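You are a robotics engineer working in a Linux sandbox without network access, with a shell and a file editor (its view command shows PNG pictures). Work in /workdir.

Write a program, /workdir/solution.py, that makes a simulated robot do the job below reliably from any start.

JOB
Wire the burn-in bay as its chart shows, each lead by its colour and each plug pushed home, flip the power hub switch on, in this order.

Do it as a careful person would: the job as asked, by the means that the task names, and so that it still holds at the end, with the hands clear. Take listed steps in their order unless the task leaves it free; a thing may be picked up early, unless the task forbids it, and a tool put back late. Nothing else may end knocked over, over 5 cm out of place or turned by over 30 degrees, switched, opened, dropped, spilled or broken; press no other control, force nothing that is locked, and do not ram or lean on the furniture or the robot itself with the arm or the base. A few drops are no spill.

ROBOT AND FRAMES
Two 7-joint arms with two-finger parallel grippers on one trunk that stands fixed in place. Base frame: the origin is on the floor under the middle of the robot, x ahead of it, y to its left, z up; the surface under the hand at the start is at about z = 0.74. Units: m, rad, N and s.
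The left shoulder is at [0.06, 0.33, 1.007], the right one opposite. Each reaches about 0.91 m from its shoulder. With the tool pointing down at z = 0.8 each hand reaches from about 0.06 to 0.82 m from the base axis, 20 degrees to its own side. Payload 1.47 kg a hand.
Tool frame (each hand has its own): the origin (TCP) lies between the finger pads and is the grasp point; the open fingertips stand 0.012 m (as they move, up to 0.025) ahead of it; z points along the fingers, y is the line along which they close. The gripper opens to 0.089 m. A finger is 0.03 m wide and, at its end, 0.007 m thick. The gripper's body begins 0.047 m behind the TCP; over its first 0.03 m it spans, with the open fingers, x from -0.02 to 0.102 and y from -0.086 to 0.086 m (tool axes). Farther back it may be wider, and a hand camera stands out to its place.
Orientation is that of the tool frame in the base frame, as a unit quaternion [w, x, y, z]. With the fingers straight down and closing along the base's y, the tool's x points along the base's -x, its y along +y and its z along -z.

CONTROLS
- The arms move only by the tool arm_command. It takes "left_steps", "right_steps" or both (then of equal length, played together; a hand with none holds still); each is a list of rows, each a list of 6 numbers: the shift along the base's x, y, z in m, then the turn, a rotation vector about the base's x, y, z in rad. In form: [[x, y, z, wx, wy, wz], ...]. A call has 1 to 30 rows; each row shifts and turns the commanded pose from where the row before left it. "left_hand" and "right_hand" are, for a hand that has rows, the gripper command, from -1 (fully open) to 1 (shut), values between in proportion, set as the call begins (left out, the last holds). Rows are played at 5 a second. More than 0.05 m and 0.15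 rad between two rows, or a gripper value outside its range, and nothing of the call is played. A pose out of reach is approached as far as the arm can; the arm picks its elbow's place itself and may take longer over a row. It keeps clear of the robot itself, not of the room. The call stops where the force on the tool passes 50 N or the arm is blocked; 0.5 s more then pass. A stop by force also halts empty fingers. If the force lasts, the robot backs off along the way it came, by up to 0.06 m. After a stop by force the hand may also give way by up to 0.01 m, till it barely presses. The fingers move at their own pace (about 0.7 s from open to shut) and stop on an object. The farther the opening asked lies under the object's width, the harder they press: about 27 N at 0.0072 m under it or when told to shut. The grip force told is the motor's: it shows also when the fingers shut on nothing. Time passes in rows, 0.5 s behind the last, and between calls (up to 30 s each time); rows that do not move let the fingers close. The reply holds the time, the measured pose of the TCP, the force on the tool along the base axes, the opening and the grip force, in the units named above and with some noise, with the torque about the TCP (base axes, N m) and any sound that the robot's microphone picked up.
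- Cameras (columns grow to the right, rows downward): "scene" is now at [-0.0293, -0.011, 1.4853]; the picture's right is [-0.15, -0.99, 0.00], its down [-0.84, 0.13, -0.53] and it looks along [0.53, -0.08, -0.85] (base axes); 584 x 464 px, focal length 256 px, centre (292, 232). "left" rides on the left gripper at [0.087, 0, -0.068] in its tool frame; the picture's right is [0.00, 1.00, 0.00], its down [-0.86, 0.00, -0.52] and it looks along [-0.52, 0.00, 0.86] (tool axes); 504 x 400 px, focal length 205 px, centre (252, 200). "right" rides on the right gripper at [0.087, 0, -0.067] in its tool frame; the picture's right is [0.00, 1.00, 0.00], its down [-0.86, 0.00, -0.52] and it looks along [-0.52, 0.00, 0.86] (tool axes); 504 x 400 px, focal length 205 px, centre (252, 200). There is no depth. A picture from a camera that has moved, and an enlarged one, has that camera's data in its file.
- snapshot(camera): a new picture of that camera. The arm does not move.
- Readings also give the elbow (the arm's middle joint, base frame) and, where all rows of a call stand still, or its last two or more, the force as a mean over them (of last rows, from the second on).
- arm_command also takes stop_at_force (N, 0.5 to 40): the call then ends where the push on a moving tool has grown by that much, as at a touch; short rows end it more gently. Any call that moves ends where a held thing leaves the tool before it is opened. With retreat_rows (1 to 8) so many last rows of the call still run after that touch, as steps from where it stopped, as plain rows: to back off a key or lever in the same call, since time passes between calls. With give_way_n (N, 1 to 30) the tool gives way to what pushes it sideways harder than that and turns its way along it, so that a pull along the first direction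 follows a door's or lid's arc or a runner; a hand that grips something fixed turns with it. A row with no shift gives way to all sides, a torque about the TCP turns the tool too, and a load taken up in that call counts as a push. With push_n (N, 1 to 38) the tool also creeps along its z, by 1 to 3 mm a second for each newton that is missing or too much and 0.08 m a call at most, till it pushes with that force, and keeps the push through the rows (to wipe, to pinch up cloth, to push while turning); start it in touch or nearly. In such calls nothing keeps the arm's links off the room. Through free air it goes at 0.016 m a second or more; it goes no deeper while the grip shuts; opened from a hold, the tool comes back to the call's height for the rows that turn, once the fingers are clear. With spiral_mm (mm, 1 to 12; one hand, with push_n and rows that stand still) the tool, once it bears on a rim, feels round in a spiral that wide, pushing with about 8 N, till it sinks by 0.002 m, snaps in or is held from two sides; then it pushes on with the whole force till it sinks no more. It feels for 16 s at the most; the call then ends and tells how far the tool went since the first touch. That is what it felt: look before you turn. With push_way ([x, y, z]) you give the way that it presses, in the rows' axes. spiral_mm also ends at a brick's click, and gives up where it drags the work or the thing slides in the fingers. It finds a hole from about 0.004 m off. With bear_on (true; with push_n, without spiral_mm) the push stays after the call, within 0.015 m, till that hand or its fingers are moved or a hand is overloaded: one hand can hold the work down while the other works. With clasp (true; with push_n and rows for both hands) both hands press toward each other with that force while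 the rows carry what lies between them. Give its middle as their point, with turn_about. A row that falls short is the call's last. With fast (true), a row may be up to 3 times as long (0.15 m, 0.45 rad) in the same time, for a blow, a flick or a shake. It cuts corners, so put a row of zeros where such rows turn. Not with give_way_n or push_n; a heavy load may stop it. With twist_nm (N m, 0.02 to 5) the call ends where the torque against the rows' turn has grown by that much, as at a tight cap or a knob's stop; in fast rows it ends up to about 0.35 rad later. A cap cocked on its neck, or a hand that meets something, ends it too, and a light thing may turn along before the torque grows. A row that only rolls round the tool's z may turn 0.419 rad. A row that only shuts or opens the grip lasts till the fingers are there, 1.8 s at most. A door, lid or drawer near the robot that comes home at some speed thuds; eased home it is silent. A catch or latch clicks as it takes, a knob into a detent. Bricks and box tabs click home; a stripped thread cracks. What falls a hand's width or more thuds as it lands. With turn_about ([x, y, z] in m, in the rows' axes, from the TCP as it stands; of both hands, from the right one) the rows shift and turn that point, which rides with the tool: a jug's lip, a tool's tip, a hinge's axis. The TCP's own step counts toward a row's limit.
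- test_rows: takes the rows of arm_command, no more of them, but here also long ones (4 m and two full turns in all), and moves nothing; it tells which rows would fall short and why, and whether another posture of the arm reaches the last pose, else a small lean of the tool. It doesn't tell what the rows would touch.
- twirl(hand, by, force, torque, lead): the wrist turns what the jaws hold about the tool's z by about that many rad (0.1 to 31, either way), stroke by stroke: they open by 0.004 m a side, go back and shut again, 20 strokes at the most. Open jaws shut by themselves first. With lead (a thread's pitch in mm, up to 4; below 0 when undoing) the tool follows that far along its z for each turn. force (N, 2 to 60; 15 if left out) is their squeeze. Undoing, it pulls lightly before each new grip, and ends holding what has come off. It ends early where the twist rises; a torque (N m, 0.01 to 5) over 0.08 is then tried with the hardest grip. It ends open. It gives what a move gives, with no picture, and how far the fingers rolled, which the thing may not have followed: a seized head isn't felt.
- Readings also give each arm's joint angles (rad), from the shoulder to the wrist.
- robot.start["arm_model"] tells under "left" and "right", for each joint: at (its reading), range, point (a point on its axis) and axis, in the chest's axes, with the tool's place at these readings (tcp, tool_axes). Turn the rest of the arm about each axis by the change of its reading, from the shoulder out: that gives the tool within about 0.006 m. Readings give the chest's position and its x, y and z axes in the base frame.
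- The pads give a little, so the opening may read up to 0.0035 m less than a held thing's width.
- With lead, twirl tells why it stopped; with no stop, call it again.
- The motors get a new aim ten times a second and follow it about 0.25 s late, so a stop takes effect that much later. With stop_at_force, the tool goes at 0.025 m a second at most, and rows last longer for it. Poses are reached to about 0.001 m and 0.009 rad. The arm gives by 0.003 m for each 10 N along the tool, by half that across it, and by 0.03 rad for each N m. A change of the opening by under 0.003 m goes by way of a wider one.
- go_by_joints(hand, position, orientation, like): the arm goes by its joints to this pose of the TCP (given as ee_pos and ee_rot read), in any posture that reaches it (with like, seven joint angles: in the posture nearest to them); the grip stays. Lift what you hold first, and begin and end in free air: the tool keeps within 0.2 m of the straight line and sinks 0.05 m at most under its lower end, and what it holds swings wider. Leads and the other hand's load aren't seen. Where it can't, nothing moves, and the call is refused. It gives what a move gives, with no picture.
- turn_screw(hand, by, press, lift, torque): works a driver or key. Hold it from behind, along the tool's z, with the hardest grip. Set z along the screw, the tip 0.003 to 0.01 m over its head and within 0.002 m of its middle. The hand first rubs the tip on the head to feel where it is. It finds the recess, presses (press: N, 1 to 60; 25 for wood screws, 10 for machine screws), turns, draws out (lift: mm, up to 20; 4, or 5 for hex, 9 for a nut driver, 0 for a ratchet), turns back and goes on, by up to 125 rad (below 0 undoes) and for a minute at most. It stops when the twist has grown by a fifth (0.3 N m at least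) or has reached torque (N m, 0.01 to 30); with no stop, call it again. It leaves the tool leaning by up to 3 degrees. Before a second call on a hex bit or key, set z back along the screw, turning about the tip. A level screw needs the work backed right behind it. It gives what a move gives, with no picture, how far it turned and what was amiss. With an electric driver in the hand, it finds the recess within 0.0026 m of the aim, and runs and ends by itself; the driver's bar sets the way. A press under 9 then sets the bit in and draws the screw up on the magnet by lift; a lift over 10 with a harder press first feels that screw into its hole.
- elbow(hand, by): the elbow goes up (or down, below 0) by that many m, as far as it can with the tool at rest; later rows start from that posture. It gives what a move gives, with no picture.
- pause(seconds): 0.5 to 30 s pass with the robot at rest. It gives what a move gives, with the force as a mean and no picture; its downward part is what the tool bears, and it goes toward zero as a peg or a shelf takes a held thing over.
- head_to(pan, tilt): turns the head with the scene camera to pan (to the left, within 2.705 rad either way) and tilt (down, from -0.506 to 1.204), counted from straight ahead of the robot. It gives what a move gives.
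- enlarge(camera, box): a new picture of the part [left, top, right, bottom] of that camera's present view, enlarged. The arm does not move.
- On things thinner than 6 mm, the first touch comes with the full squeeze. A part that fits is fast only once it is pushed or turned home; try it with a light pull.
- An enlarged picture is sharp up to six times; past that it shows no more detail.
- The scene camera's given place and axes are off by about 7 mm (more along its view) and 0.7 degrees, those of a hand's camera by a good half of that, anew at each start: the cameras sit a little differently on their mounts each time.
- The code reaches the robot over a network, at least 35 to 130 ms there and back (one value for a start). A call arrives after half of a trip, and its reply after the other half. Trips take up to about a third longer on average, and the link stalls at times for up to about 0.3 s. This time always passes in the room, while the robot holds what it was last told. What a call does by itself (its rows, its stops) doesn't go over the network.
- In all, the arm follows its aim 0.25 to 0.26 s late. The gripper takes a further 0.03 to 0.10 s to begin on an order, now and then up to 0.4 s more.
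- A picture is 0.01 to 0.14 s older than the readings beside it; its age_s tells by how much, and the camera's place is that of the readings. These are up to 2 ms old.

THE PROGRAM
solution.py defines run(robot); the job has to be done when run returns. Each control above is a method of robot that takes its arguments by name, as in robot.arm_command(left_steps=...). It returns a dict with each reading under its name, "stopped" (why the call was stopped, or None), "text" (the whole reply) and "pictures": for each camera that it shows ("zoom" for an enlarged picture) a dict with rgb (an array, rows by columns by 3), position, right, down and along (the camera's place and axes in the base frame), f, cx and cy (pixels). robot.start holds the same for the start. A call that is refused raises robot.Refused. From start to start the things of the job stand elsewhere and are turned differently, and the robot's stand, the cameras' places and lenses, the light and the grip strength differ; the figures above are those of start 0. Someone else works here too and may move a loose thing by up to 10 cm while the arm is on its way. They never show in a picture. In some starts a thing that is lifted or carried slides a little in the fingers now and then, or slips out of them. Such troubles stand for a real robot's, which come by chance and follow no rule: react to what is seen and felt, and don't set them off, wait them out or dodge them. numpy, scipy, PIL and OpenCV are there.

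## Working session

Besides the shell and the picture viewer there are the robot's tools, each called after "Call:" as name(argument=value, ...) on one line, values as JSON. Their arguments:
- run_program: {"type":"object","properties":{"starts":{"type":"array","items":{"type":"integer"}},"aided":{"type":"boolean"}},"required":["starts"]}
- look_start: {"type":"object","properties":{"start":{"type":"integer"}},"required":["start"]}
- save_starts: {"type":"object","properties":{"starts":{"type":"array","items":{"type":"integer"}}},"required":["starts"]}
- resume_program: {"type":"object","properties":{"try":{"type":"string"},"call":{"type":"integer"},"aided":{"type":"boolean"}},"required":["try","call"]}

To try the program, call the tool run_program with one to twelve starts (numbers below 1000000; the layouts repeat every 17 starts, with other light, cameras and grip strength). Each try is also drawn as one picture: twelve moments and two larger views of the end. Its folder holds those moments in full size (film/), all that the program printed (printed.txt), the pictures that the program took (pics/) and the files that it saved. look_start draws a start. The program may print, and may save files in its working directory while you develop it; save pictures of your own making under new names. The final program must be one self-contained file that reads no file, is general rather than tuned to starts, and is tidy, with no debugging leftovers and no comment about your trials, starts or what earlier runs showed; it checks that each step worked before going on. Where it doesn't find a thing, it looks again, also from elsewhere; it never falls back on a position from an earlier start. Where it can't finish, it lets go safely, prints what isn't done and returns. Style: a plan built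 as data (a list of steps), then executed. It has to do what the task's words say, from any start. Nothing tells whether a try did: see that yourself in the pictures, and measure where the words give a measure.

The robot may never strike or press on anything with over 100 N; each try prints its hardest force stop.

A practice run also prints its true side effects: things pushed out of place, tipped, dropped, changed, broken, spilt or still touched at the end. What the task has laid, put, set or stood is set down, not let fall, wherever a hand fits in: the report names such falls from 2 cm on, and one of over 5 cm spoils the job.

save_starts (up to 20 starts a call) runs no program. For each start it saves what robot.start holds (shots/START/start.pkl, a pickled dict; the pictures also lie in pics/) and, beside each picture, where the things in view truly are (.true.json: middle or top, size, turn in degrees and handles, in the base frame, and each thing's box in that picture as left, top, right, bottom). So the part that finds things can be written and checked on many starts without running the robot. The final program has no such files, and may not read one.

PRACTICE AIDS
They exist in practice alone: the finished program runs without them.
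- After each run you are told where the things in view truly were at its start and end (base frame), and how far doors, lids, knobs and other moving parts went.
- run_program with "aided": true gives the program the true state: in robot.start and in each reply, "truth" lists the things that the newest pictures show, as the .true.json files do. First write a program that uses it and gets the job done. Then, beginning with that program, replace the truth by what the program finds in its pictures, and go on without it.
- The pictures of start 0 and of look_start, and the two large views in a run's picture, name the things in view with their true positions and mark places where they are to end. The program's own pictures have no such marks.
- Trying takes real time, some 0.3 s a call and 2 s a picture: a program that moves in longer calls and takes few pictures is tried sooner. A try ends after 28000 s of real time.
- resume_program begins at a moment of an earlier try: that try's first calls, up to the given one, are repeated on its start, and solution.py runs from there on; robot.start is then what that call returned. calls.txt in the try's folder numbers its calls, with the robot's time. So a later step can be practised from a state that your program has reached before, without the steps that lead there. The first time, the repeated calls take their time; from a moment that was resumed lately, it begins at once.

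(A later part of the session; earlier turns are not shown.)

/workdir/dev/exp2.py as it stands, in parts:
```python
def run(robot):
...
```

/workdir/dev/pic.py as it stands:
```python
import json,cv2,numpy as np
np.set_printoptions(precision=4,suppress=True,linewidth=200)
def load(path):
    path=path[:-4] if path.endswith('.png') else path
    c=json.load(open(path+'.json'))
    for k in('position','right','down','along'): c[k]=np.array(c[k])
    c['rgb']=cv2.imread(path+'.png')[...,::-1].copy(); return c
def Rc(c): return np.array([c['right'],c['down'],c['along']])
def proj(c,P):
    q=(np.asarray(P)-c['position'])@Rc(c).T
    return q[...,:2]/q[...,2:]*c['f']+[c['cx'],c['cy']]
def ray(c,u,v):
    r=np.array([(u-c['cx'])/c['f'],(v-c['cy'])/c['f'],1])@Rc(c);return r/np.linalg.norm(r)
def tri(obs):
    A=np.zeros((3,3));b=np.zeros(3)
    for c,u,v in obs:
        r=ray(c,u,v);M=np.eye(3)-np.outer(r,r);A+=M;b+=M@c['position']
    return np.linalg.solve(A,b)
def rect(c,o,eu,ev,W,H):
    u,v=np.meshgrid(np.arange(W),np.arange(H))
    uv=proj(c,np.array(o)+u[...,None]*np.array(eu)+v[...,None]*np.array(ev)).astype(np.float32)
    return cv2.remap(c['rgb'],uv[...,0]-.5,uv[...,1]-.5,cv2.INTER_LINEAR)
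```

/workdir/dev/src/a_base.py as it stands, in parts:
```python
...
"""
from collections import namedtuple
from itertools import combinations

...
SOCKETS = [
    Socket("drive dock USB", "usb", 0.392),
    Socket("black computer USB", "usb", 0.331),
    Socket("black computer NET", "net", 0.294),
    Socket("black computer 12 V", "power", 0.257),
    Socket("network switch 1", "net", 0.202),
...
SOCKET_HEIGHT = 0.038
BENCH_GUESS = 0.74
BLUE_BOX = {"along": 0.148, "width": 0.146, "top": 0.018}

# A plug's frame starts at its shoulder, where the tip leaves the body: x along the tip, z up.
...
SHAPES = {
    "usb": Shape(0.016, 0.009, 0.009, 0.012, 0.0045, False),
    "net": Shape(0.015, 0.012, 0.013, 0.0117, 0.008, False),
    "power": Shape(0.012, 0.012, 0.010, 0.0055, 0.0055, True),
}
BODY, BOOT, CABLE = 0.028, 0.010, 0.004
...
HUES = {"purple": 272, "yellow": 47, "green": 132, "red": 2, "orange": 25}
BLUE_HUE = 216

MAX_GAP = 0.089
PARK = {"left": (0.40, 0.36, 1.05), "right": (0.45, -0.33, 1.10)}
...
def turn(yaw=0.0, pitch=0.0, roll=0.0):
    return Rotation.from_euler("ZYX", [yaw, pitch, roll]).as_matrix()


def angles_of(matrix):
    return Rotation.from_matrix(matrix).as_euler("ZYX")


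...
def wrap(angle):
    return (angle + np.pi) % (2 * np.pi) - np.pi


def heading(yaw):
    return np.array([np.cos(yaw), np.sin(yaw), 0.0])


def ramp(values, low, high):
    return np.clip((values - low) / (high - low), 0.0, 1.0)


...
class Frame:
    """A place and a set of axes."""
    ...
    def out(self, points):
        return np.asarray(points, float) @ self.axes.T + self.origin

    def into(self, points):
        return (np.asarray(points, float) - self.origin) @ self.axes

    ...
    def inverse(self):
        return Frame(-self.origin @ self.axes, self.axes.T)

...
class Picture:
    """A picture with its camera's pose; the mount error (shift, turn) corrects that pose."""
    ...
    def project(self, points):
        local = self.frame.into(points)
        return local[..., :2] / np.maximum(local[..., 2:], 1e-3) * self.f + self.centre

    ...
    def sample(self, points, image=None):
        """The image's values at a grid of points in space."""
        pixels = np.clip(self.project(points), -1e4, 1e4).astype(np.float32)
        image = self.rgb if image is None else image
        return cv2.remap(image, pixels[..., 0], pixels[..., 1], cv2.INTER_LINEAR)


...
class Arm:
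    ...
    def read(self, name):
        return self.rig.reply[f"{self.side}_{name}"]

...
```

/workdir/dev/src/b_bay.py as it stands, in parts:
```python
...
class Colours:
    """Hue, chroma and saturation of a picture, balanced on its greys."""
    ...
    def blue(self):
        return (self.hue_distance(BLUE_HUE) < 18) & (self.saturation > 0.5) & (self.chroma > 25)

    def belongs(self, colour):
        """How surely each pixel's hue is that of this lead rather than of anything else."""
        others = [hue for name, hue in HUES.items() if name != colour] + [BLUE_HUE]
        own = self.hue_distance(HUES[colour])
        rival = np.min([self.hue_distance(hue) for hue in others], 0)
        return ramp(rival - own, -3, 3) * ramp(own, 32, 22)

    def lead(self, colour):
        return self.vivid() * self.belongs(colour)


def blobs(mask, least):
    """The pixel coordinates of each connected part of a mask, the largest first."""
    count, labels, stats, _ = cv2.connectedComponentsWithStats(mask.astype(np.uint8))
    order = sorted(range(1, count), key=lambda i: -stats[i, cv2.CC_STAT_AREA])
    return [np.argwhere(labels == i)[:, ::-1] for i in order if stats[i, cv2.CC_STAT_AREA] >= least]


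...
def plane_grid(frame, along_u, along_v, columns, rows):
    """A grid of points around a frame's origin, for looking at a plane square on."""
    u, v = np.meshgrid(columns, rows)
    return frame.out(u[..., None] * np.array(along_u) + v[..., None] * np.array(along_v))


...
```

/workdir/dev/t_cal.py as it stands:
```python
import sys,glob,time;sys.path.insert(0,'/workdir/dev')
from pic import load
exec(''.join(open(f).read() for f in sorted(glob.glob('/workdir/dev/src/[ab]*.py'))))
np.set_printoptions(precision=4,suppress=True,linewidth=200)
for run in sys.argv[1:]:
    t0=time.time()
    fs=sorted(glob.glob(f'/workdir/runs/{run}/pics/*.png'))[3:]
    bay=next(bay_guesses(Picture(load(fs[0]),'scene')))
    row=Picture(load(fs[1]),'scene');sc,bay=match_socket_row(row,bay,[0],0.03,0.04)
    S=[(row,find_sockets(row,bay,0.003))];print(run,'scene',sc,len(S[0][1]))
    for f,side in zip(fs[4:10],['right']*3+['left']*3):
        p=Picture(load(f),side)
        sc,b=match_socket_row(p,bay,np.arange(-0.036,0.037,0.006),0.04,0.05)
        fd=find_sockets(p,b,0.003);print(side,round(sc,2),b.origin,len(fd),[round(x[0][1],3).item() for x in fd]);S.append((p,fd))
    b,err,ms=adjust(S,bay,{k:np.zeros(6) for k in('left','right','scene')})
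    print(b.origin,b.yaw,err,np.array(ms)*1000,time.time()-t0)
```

View /workdir/dev/g.png

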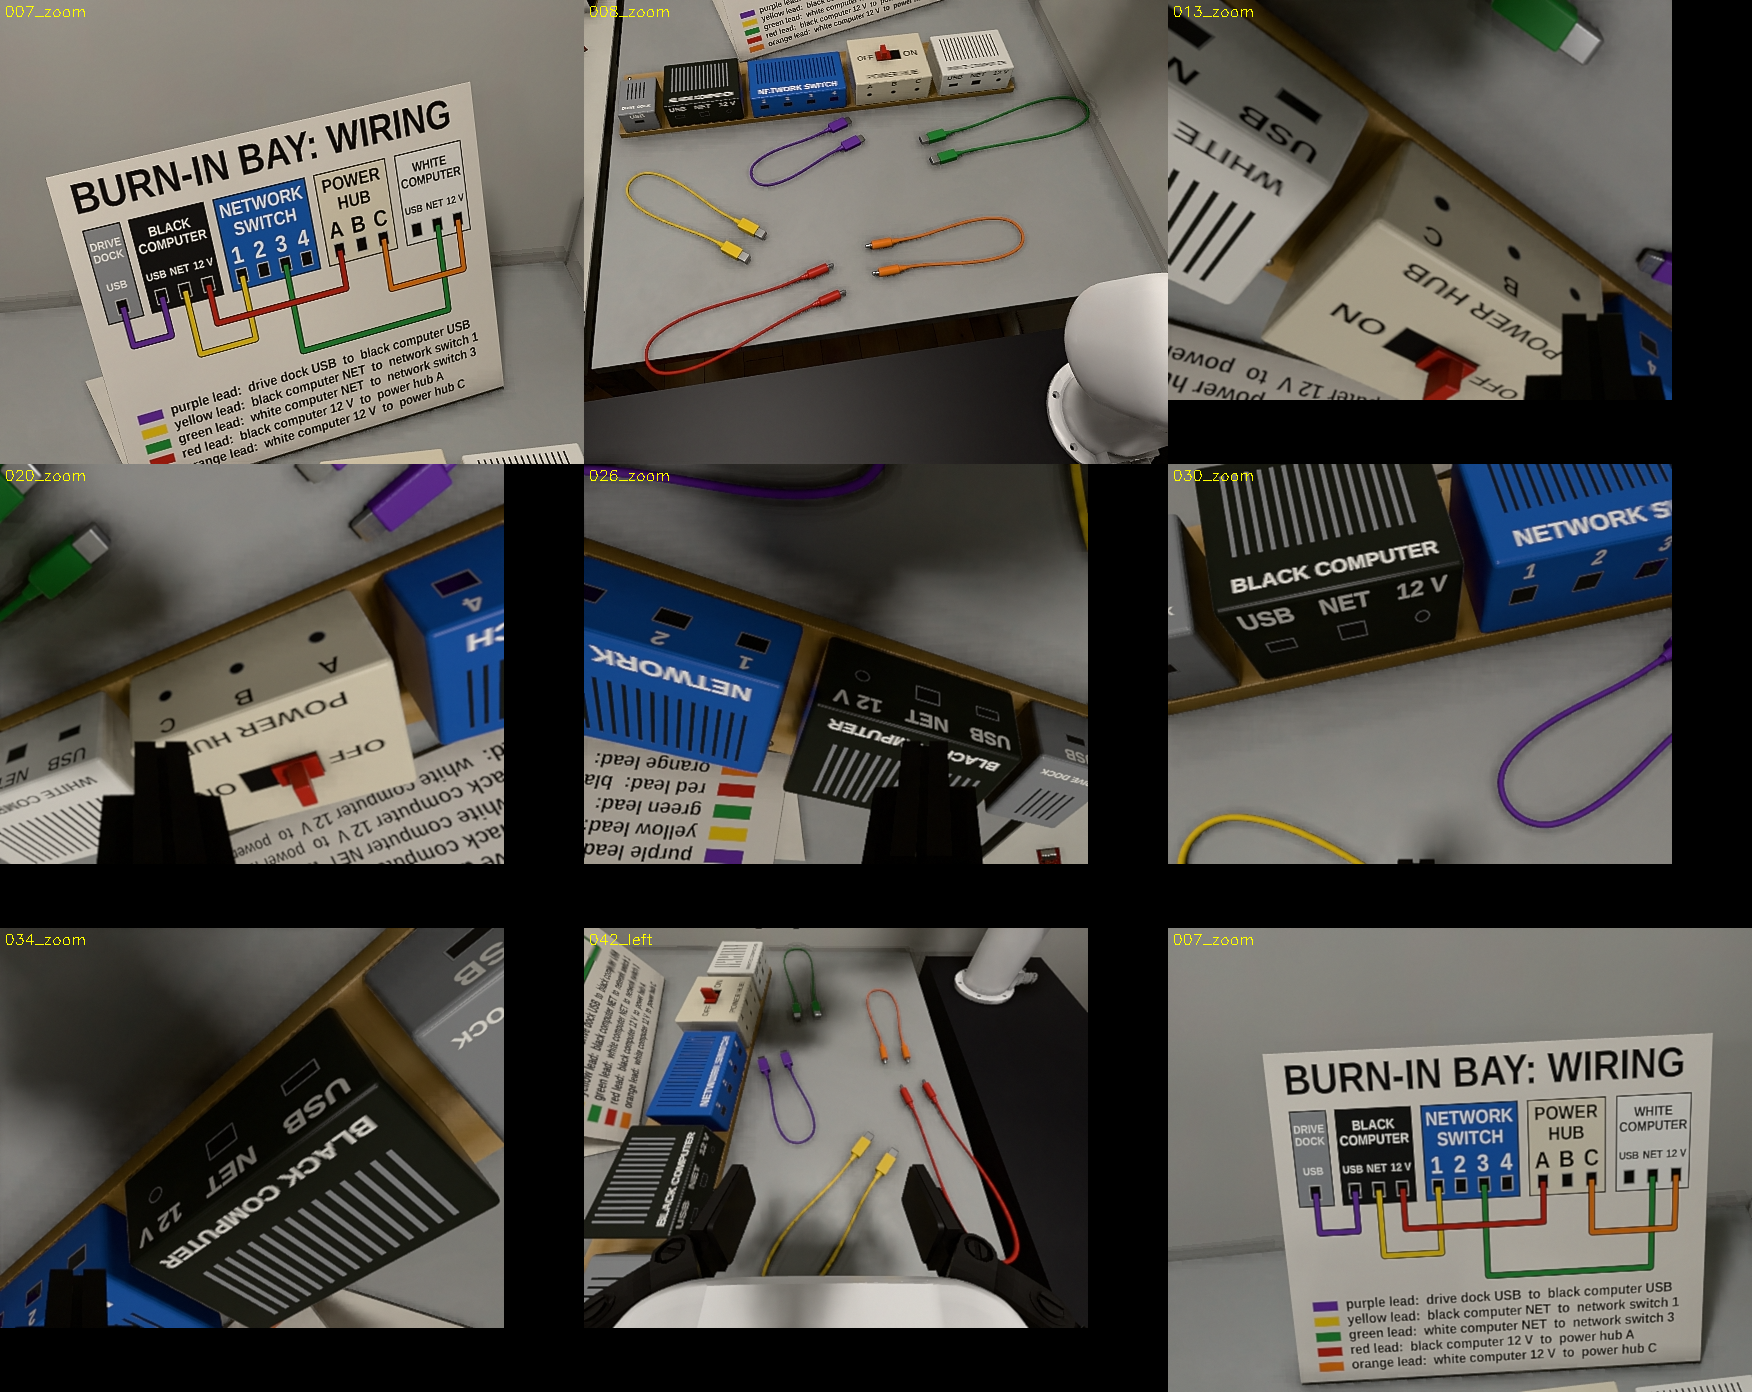

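```bash
cd /workdir
cat > dev/src/c_see.py <<'E'
# ------------------------------------------------------------------------------- the chart

def panel_corners(pixels):
    """The lower left and lower right corner of a filled quadrilateral, and its height."""
    hull = cv2.convexHull(pixels.astype(np.float32))
    corners = cv2.approxPolyDP(hull, 0.04 * cv2.arcLength(hull, True), True)[:, 0]
    if len(corners) != 4:
        return None
    corners = corners[np.argsort(corners[:, 1])]
    left, right = sorted(corners[2:], key=lambda corner: corner[0])
    return left, right, corners[2:].mean(0) - corners[:2].mean(0)


def assign_crossings(crossings):
    """Matches the places where lines leave the drawn devices to the sockets above them.

    Places are in widths of the blue panel from its middle; the drawing is to scale.
    """
    places = np.array([place for place, _ in crossings])
    drawn = np.array([BLUE_BOX["along"] - socket.along for socket in SOCKETS]) / CHART_PANEL_WIDTH
    fits = []
    for choice in combinations(range(len(SOCKETS)), len(crossings)):
        x, t = np.r_[drawn[list(choice)], -0.5, 0.5], np.r_[places, -0.5, 0.5]
        terms = np.stack([x, np.ones_like(x), x * t], 1)
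        fits.append((np.abs(terms @ np.linalg.lstsq(terms, t, rcond=None)[0] - t).max(), choice))
    miss, choice = min(fits)
    wiring = {}
    for index, (_, colour) in zip(choice, crossings):
        wiring.setdefault(colour, []).append(SOCKETS[index])
    if miss < 0.06 and all(a.kind == b.kind for a, b in wiring.values()):
        return tuple((colour, tuple(wiring[colour])) for colour in HUES if colour in wiring)
    return None


def read_chart(picture):
    """Reads (colour, its two sockets) for each lead from the chart's drawing, or None."""
    colours = Colours(picture.rgb)
    lines = {colour: colours.lead(colour) for colour in HUES}
    for pixels in blobs(colours.blue(), 600)[:4]:
        panel = panel_corners(pixels)
        if panel is None:
            continue
        left, right, down = panel
        places, votes = np.arange(-2.4, 3.0, 0.004), []
        for below, slope in product((0.08, 0.12, 0.16), (-0.02, 0.0, 0.02)):
            scan = ((left + right) / 2 + np.outer(places, right - left)
                    + np.outer(below + slope * places, down))
            crossings = []
            for colour, line in lines.items():
                labels, count = ndimage.label(ndimage.map_coordinates(line, scan.T[::-1], order=1) > 0.5)
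                runs = [places[labels == i + 1] for i in range(count)]
                crossings += [(run.mean(), colour) for run in runs if 0.02 < np.ptp(run) < 0.15]
            if sorted(colour for _, colour in crossings) == sorted(2 * list(HUES)):
                votes.append(assign_crossings(sorted(crossings)))
        votes = Counter(vote for vote in votes if vote).most_common(1)
        if votes and votes[0][1] >= 3:
            return votes[0][0]
    return None


# ----------------------------------------------------------------------- a plug's outline

def ring(x, half_width, half_height, rounding):
    """Points around a cross-section with rounded corners."""
    angles = np.arange(16) * np.pi / 8 + np.pi / 16
    y = np.sign(np.cos(angles)) * (half_width - rounding) + 1.015 * rounding * np.cos(angles)
    z = np.sign(np.sin(angles)) * (half_height - rounding) + 1.015 * rounding * np.sin(angles)
    return np.stack([np.full(16, x), y, z], 1)


def plug_parts(shape):
    """The corner points of a plug's body, boot and metal tip, each a convex solid."""
    a, b, c, d = shape.width / 2, shape.height / 2, shape.tip_width / 2, shape.tip_height / 2
    if shape.round:
        body = [ring(x, r, r, r) for x, r in ((0, a - 0.001), (-0.001, a), (0.002 - BODY, a),
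                                              (-BODY, a - 0.002))]
    else:
        body = [ring(x, a - e, b - e, 0.0012 - e)
                for x, e in ((0, 0.0008), (-0.0008, 0), (0.0008 - BODY, 0), (-BODY, 0.0008))]
    boot = [ring(x, r, r, r) for x, r in ((-BODY, 0.0033), (-BODY - BOOT, 0.0022))]
    tip = [ring(x, c, d, d if shape.round else 0.0002) for x in (0, shape.tip - 0.002)]
    return [np.concatenate(part) for part in (body, boot, tip)]


def outside_by(pixels, corners):
    """How far each pixel lies outside the convex hull of some corners (below 0: inside)."""
    hull = corners[cv2.convexHull(corners.astype(np.float32), returnPoints=False)[:, 0]]
    edges = np.roll(hull, -1, 0) - hull
    normals = edges[:, ::-1] * [1, -1] / (np.linalg.norm(edges, axis=1, keepdims=True) + 1e-9)
    return (pixels @ normals.T - np.sum(hull * normals, 1)).max(1)


def coverage(picture, colour):
    """How much of each pixel shows a lead's colour, whatever the shading."""
    colours = Colours(picture.rgb)
    chroma = colours.chroma * colours.belongs(colour)
    nearby = cv2.dilate(cv2.blur(chroma, (3, 3)), np.ones((5, 5)))
    vivid = cv2.dilate(colours.lead(colour), np.ones((3, 3)))
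    return ramp(chroma / (nearby + 1), 0.2, 0.8) * vivid


def fit_plug(picture, colour, shape, guess, spreads, starts=((0, 0, 0),)):
    """Fits a plug's outline to its colour in a picture.

    The spreads (x, y, z, yaw, pitch) tell how far it may be from the guessed frame. Returns
    the frame and the share of the outline that the colour fills.
    """
    parts, cover = plug_parts(shape), coverage(picture, colour)
    spreads = np.array(spreads)
    per_metre = picture.f / picture.frame.into(guess.origin)[2]

    def frame_at(x):
        return guess @ Frame(x[:3], turn(x[3], x[4]))

    def outline(x, pixels):
        frame = frame_at(x)
        body, boot, tip = [outside_by(pixels, picture.project(frame.out(part))) for part in parts]
        if frame.into(picture.frame.origin)[0] > 0:
            body = np.maximum(body, -tip)
        return np.minimum(body, boot) / per_metre

    def settle(x, softness):
        blur = max(0.3, 0.5 * softness * per_metre)
        seen = cv2.GaussianBlur(cover, (0, 0), blur)
        corners = picture.project(frame_at(x).out(np.concatenate(parts)))
        margin, stride = 4 * softness * per_metre + 3, max(1, int(blur * 1.5))
        low = np.clip(corners.min(0) - margin, 0, picture.size).astype(int)
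        high = np.clip(corners.max(0) + margin, 0, picture.size).astype(int)
        pixels = np.mgrid[low[0]:high[0]:stride, low[1]:high[1]:stride].reshape(2, -1).T
        pixels = pixels[outline(x, pixels) < 3 * softness] if len(pixels) else pixels
        if len(pixels) < 30:
            return x, np.inf, 0.0
        values, weight = seen[pixels[:, 1], pixels[:, 0]], 60 / np.sqrt(len(pixels))
        width = np.hypot(0.6 * softness, 1.0 / per_metre)

        def misfit(scaled):
            model = 0.5 - 0.5 * np.tanh(outline(scaled * spreads, pixels) / width)
            return np.r_[(model - values) * weight, scaled]

        fit = least_squares(misfit, x / spreads + 1e-2, diff_step=1e-3, max_nfev=12, ftol=1e-4)
        x = fit.x * spreads
        inside = outline(x, pixels) < -softness
        return x, fit.cost, values[inside].mean() if inside.any() else 0.0

    results = []
    for forward, up, pitch in starts:
        x = settle(np.array([forward, 0, up, 0, pitch], float), 0.0025)[0]
        results.append(settle(x, 0.001))
    x, _, filled = settle(min(results, key=lambda result: result[1])[0], 0.0003)
    return frame_at(x), filled


# ------------------------------------------------------------------- the leads on the bench

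def box_corners(x, y, z):
    return np.array(list(product(x, y, z)), float)


class BenchMap:
    """What one picture shows of the leads, as seen from straight above at 1 mm a cell."""

    CELL = 0.001

    def __init__(self, picture, bay, seated):
        self.picture, self.bay = picture, bay
        self.level = bay.origin[2] - SOCKET_HEIGHT
        self.frame = Frame(bay.out([BENCH_X[0], BENCH_Y[0], 0.005 - SOCKET_HEIGHT]), bay.axes)
        points = plane_grid(self.frame, [1, 0, 0], [0, 1, 0],
                            *[np.arange(0, high - low, self.CELL) for low, high in (BENCH_X, BENCH_Y)])
        open_bench = np.ones(picture.rgb.shape[:2], np.float32)
        solids = [box_corners(*BOARD), box_corners(*DEVICES)]
        solids += [box_corners((-0.036, 0), (s.along - 0.011, s.along + 0.011), (-0.008, 0.008))
                   for s in seated]
        for solid in solids:
            self.blank(open_bench, bay.out(solid))
        colours = Colours(picture.rgb)
        self.masks = {colour: picture.sample(points, colours.lead(colour) * open_bench) for colour in HUES}
        self.any = np.max(list(self.masks.values()), 0)
        self.thick = np.max([cv2.morphologyEx(mask, cv2.MORPH_OPEN, np.ones((8, 8)))
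                             for mask in self.masks.values()], 0)

    def blank(self, image, corners):
        """Clears the part of a picture that shows a box."""
        ends = np.array([(a, b) for a, b in combinations(corners, 2)])
        points = np.linspace(ends[:, 0], ends[:, 1], 30).reshape(-1, 3)
        points = points[self.picture.frame.into(points)[:, 2] > 0.01]
        if len(points) > 2:
            pixels = np.round(self.picture.project(points)).astype(np.int32)
            cv2.fillConvexPoly(image, cv2.convexHull(pixels), 0.0)

    def values(self, layer, points):
        cells = self.frame.into(points)[..., :2] / self.CELL
        return ndimage.map_coordinates(layer, [cells[..., 1], cells[..., 0]], order=1)

    def area(self, layer, frame, xs, ys):
        """The area of a layer within a rectangle of some frame, in square mm."""
        points = plane_grid(frame, [1, 0, 0], [0, 1, 0], np.arange(*xs, self.CELL), np.arange(*ys, self.CELL))
        return float(self.values(layer, points).sum())

    def plugs(self, colour, shape):
        """The frames of the loose plugs of one colour, the plainest first."""
        mask = self.masks[colour]
        fat = cv2.blur(mask, (11, 11)) > 0.62
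        candidates = []
        for cells in blobs(fat, 25):
            candidates += self.best_plugs(mask, cells)
        found = []
        for score, cell, yaw in sorted(candidates, key=lambda candidate: -candidate[0]):
            axes = self.frame.axes @ turn(yaw)
            middle = self.frame.out(np.r_[cell * self.CELL, shape.height / 2 - 0.005])
            offsets = [np.abs(other.into(middle)[:2] + [BODY / 2, 0]) for other in found]
            if score > PLUG_SCORE and all(dx > 0.03 or dy > 0.011 for dx, dy in offsets):
                found.append(Frame(middle + axes[:, 0] * BODY / 2, axes))
        return found

    @staticmethod
    def best_plugs(mask, cells):
        """Scores plug-shaped patterns (body filled, tip bare, cable behind) around some cells."""
        low = cells.min(0) - 4
        high = cells.max(0) + 5
        patch = np.pad(mask, 40)[low[1] + 8:high[1] + 72, low[0] + 8:high[0] + 72]
        u, v = np.meshgrid(np.arange(-32, 33), np.arange(-32, 33))
        scores = []
        yaws = np.arange(72) * np.pi / 36
        for yaw in yaws:
            x, y = u * np.cos(yaw) + v * np.sin(yaw), np.abs(v * np.cos(yaw) - u * np.sin(yaw))
            zones = [((np.abs(x) < 13) & (y < 5.5), 1.0), ((x > 17) & (x < 25) & (y < 5), -0.5),
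                     ((x < -16) & (x > -30) & (y < 1.6), 0.25), ((np.abs(x) < 13) & (y > 10) & (y < 13), -0.15),
                     ((x < -18) & (x > -26) & (y > 5) & (y < 8), -0.2)]
            pattern = sum(zone * weight / zone.sum() for zone, weight in zones).astype(np.float32)
            scores.append(cv2.matchTemplate(patch, pattern, cv2.TM_CCORR))
        best, which = np.max(scores, 0), np.argmax(scores, 0)
        peaks = np.argwhere(best == ndimage.maximum_filter(best, 7))
        return [(best[row, column], low + [column, row], yaws[which[row, column]]) for row, column in peaks]

    def trace(self, colour, plug):
        """Follows a cable from its plug's boot; returns points on it, 4 mm apart."""
        point, yaw = plug.out([-BODY - BOOT, 0, 0]), plug.yaw + np.pi
        point[2] = self.level + CABLE / 2
        layer = cv2.GaussianBlur(np.maximum(self.masks[colour], 0.4 * self.any), (0, 0), 1.2)
        bends, reach = np.linspace(-0.7, 0.7, 29), np.arange(0.003, 0.0131, 0.002)
        points, lost = [], 0
        while len(points) < 200 and lost < 5:
            ways = np.array([heading(yaw + bend) for bend in bends])
            support = self.values(layer, point + ways[:, None] * reach[:, None]).mean(1)
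            best = np.argmax(support - 0.25 * bends ** 2)
            yaw, point = yaw + bends[best], point + 0.004 * ways[best]
            lost = 0 if self.values(self.any, point[None])[0] > 0.3 else lost + 1
            points.append(point)
        return np.array(points[:len(points) - lost]).reshape(-1, 3)


E
python3 - <<'E'
s=open('/workdir/dev/src/a_base.py').read()
s=s.replace("from collections import namedtuple\nfrom itertools import combinations","from collections import Counter, namedtuple\nfrom itertools import combinations, product")
s=s.replace('''BLUE_BOX = {"along": 0.148, "width": 0.146, "top": 0.018}
''','''BLUE_BOX = {"along": 0.148, "width": 0.146}
CHART_PANEL_WIDTH = 0.152
DEVICES = ((0.0, 0.105), (-0.194, 0.42), (-0.026, 0.030))
BOARD = ((-0.010, 0.125), (-0.205, 0.432), (-0.038, -0.025))
BENCH_X, BENCH_Y = (-0.45, 0.04), (-0.33, 0.53)  # where leads are looked for
''')
s=s.replace("BLUE_HUE = 216\n","BLUE_HUE = 216\nPLUG_SCORE = 0.8\n")
open('/workdir/dev/src/a_base.py','w').write(s)
E
cat > dev/env.py <<'E'
import sys,glob,time,json,pickle;sys.path.insert(0,'/workdir/dev')
from pic import load
exec(''.join(open(f).read() for f in sorted(glob.glob('/workdir/dev/src/*.py'))))
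np.set_printoptions(precision=4,suppress=True,linewidth=200)
KIND={'purple':'usb','yellow':'net','green':'net','red':'power','orange':'power'}
COL={'purple':(160,60,255),'yellow':(255,230,0),'green':(0,220,60),'red':(255,0,0),'orange':(255,140,0)}
def drawmap(m,plugs=(),traces=()):
    im=np.zeros(m.any.shape+(3,),np.float32)+40
    for c in HUES: im+=m.masks[c][...,None]*np.array(COL[c])*0.8
    im=np.clip(im,0,255).astype(np.uint8)
    px=lambda p:tuple(int(round(v)) for v in m.frame.into(p)[:2]/m.CELL)
    for f in plugs: cv2.arrowedLine(im,px(f.out([-BODY,0,0])),px(f.out([0.015,0,0])),(255,255,255),1,tipLength=0.2)
    for t in traces:
        for p in t[::2]: cv2.circle(im,px(p),1,(0,255,255),-1)
    return np.ascontiguousarray(im.transpose(1,0,2)[::-1,::-1])
def drawfit(pic,fr,shape):
    im=(255*(pic.rgb/255)**0.7).astype(np.uint8)
    for part in plug_parts(shape):
        cv2.polylines(im,[cv2.convexHull(np.round(pic.project(fr.out(part))*16).astype(np.int32))],True,(0,255,255),1,cv2.LINE_AA,4)
    return im
E
cat > dev/t_see.py <<'E'
exec(open('/workdir/dev/env.py').read())
for r in ('006_start0','006_start8','006_start13'):
    t0=time.time();w=read_chart(Picture(load(f'/workdir/runs/{r}/pics/007_zoom'),'scene'));print([(c,[s.name for s in ss]) for c,ss in w] if w else None,time.time()-t0)
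E0={'left':np.array([0.0035,0.002,-0.0065,0.0064,0.0072,0]),'right':np.array([-0.0054,0.0055,0.0083,0.0014,0.0029,0.0022])}
bay=Frame([0.545,-0.18,0.778],np.eye(3))
ims=[]
for r,b,e in (('006_start8',[0.645,-0.18,0.778],[0.0045,-0.0001,0.0057,-0.0024,0.0125,-0.0057]),('006_start13',[0.645,-0.18,0.778],[-0.0024,0.0039,-0.0138,-0.0115,-0.0103,0.0074])):
    t0=time.time();m=BenchMap(Picture(load(f'/workdir/runs/{r}/pics/008_zoom'),'scene',np.array(e)),Frame(b,np.eye(3)),[])
    P=[];T=[]
    for c in HUES:
        sh=SHAPES[KIND[c]];ps=m.plugs(c,sh);P+=ps;T+=[m.trace(c,p) for p in ps[:1]]
        print(c,[(p.out([(sh.tip-0.038)/2,0,0])[:2].round(3),round(np.degrees(wrap(p.yaw-np.pi/2)))) for p in ps],len(T[-1])*0.004)
    print(time.time()-t0);ims.append(drawmap(m,P,T))
fits=[]
for n,c,side,tcp in ((63,'green','right',0.7664),(85,'green','right',0.7655),(108,'yellow','left',0.7679),(129,'yellow','left',0.7669),(151,'orange','right',0.7666),(172,'orange','right',0.7678),(193,'red','left',0.7673),(214,'red','right',0.7663)):
    p=Picture(load(f'/workdir/runs/005_start0/pics/{n:03d}_zoom'),side,E0[side]);sh=SHAPES[KIND[c]]
    g=Picture(p.data,side).frame;al=np.array([-0.516,0,-0.8566]);ax=g.axes@np.array([[0,-1,0],[-0.8566,0,0.516],al])
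    hand=Frame(g.origin-ax@[0.087,0,0.0675],ax)
    guess=hand@Frame([0.0185,0,0.746-tcp],np.eye(3))
    t0=time.time();f,fill=fit_plug(p,c,sh,guess,[0.01,0.002,0.005,0.03,0.2]);d=guess.inverse()@f
    print(c,d.origin*1000,np.degrees(angles_of(d.axes)),round(fill,2),round(time.time()-t0,1));fits.append(drawfit(p,f,sh)[60:,140:355])
cv2.imwrite('/workdir/dev/g.png',np.vstack([np.hstack(ims),np.hstack(fits)])[...,::-1])
E
python3 dev/t_see.py
```

```text
[('purple', ['drive dock USB', 'black computer USB']), ('yellow', ['black computer NET', 'network switch 1']), ('green', ['network switch 3', 'white computer NET']), ('red', ['black computer 12 V', 'power hub A']), ('orange', ['power hub C', 'white computer 12 V'])] 0.9937524795532227
None 0.31964588165283203
[('purple', ['drive dock USB', 'black computer USB']), ('yellow', ['black computer NET', 'network switch 1']), ('green', ['network switch 3', 'white computer NET']), ('red', ['black computer 12 V', 'power hub A']), ('orange', ['power hub C', 'white computer 12 V'])] 0.8150730133056641
purple [(array([0.522, 0.051]), 155), (array([0.557, 0.032]), 155)] 0.68
yellow [(array([ 0.547, -0.052]), 170), (array([ 0.586, -0.054]), 170), (array([0.541, 0.005]), -125), (array([ 0.586, -0.017]), -130), (array([0.277, 0.088]), -80), (array([ 0.21 , -0.261]), 95)] 0.8
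green [(array([ 0.573, -0.171]), 20), (array([ 0.61 , -0.154]), 20)] 0.296
red [(array([ 0.346, -0.02 ]), -180), (array([ 0.386, -0.022]), -180)] 0.488
orange [(array([ 0.36 , -0.123]), 20), (array([ 0.398, -0.11 ]), 20), (array([0.2  , 0.244]), 0), (array([0.274, 0.205]), -70), (array([ 0.21 , -0.206]), 85), (array([0.221, 0.233]), -30), (array([0.212, 0.013]), 90), (array([0.208, 0.001]), 115), (array([0.207, 0.09 ]), 120), (array([ 0.274, -0.194]), -100), (array([0.274, 0.178]), -70), (array([ 0.272, -0.173]), -95), (array([0.272, 0.067]), -110), (array([ 0.208, -0.19 ]), 95), (array([0.208, 0.062]), 100), (array([0.208, 0.041]), 70), (array([ 0.272, -0.088]), -80), (array([ 0.272, -0.005]), -100), (array([ 0.213, -0.045]), 70), (array([0.274, 0.033]), -110), (array([0.243, 0.18 ]), 0), (array([0.267, 0.136]), -115), (array([ 0.207, -0.025]), 55), (array([ 0.213, -0.08 ]), 100), (array([0.208, 0.029]), 65), (array([ 0.2  , -0.173]), 0), (array([ 0.212, -0.111]), 90), (array([ 0.276, -0.022]), -50), (array([0.273, 0.02 ]), -90), (array([0.211, 0.133]), 80), (array([ 0.211, -0.172]), 95), (array([0.205, 0.156]), 135), (array([ 0.46, -0.28]), -180), (array([0.242, 0.13 ]), -155), (array([0.238, 0.068]), -40), (array([0.229, 0.089]), -60), (array([ 0.221, -0.093]), 90)] 0.40800000000000003
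7.607926845550537
purple [(array([0.529, 0.034]), -150), (array([0.565, 0.051]), -150)] 0.332
yellow [(array([ 0.557, -0.043]), 160), (array([ 0.596, -0.062]), 165), (array([0.547, 0.005]), -75), (array([ 0.567, -0.008]), 0), (array([ 0.603, -0.029]), 0)] 0.8
green [(array([ 0.531, -0.144]), -20), (array([ 0.569, -0.157]), -20)] 0.528
red [(array([0.333, 0.035]), -155), (array([0.37 , 0.051]), -155), (array([0.287, 0.253]), 45), (array([0.243, 0.224]), 10), (array([0.262, 0.254]), -45), (array([0.253, 0.182]), -165), (array([0.289, 0.131]), 20)] 0.488
orange [(array([ 0.342, -0.052]), -15), (array([ 0.38 , -0.062]), -15), (array([0.202, 0.246]), -10), (array([ 0.291, -0.225]), -180), (array([0.262, 0.199]), 10), (array([0.208, 0.163]), 110), (array([0.264, 0.146]), -155), (array([0.218, 0.24 ]), -30), (array([0.204, 0.094]), 135), (array([ 0.209, -0.005]), 110), (array([0.207, 0.018]), 90), (array([0.208, 0.046]), 65), (array([0.241, 0.164]), -55), (array([0.208, 0.062]), 115), (array([0.209, 0.146]), 70), (array([0.243, 0.182]), 35), (array([0.251, 0.14 ]), -135), (array([ 0.272, -0.008]), -80), (array([ 0.291, -0.185]), 5), (array([0.272, 0.023]), -90), (array([ 0.208, -0.074]), 95), (array([0.283, 0.158]), -180), (array([0.27 , 0.042]), -90), (array([ 0.33, -0.24]), 140)] 0.41200000000000003
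4.578720808029175
green [-2.228  -0.1619 -2.215 ] [ 0.2417  2.0767 -0.    ] 0.99 0.5
green [-4.4227 -0.1885 -3.137 ] [ 0.2011  2.5936 -0.    ] 0.98 0.5
yellow [ 1.3841 -0.2387  0.5449] [-0.6771  6.1307  0.    ] 0.95 0.6
yellow [ 0.2028 -0.2124 -0.8024] [-0.3365  3.0087 -0.    ] 0.98 0.6
orange [-0.7155 -0.5449 -3.5402] [-0.4279 24.0123 -0.    ] 0.9 0.5
orange [ 0.9862 -0.3058 -0.639 ] [ 0.2542 23.6865 -0.    ] 0.89 0.6
red [-0.4218 -0.0879 -2.0239] [-0.5882 12.6081  0.    ] 0.94 0.5
red [-0.5564 -0.4428 -1.9668] [-0.2084  8.1941 -0.    ] 0.96 0.6Traceback (most recent call last):
  File "/workdir/dev/t_see.py", line 22, in <module>
    cv2.imwrite('/workdir/dev/g.png',np.vstack([np.hstack(ims),np.hstack(fits)])[...,::-1])
                                     ~~~~~~~~~^^^^^^^^^^^^^^^^^^^^^^^^^^^^^^^^^^
    return _nx.concatenate(arrs, 0, dtype=dtype, casting=casting)
           ~~~~~~~~~~~~~~~^^^^^^^^^^^^^^^^^^^^^^^^^^^^^^^^^^^^^^^
ValueError: all the input array dimensions except for the concatenation axis must match exactly, but along dimension 1, the array at index 0 has size 1722 and the array at index 1 has size 1720
```

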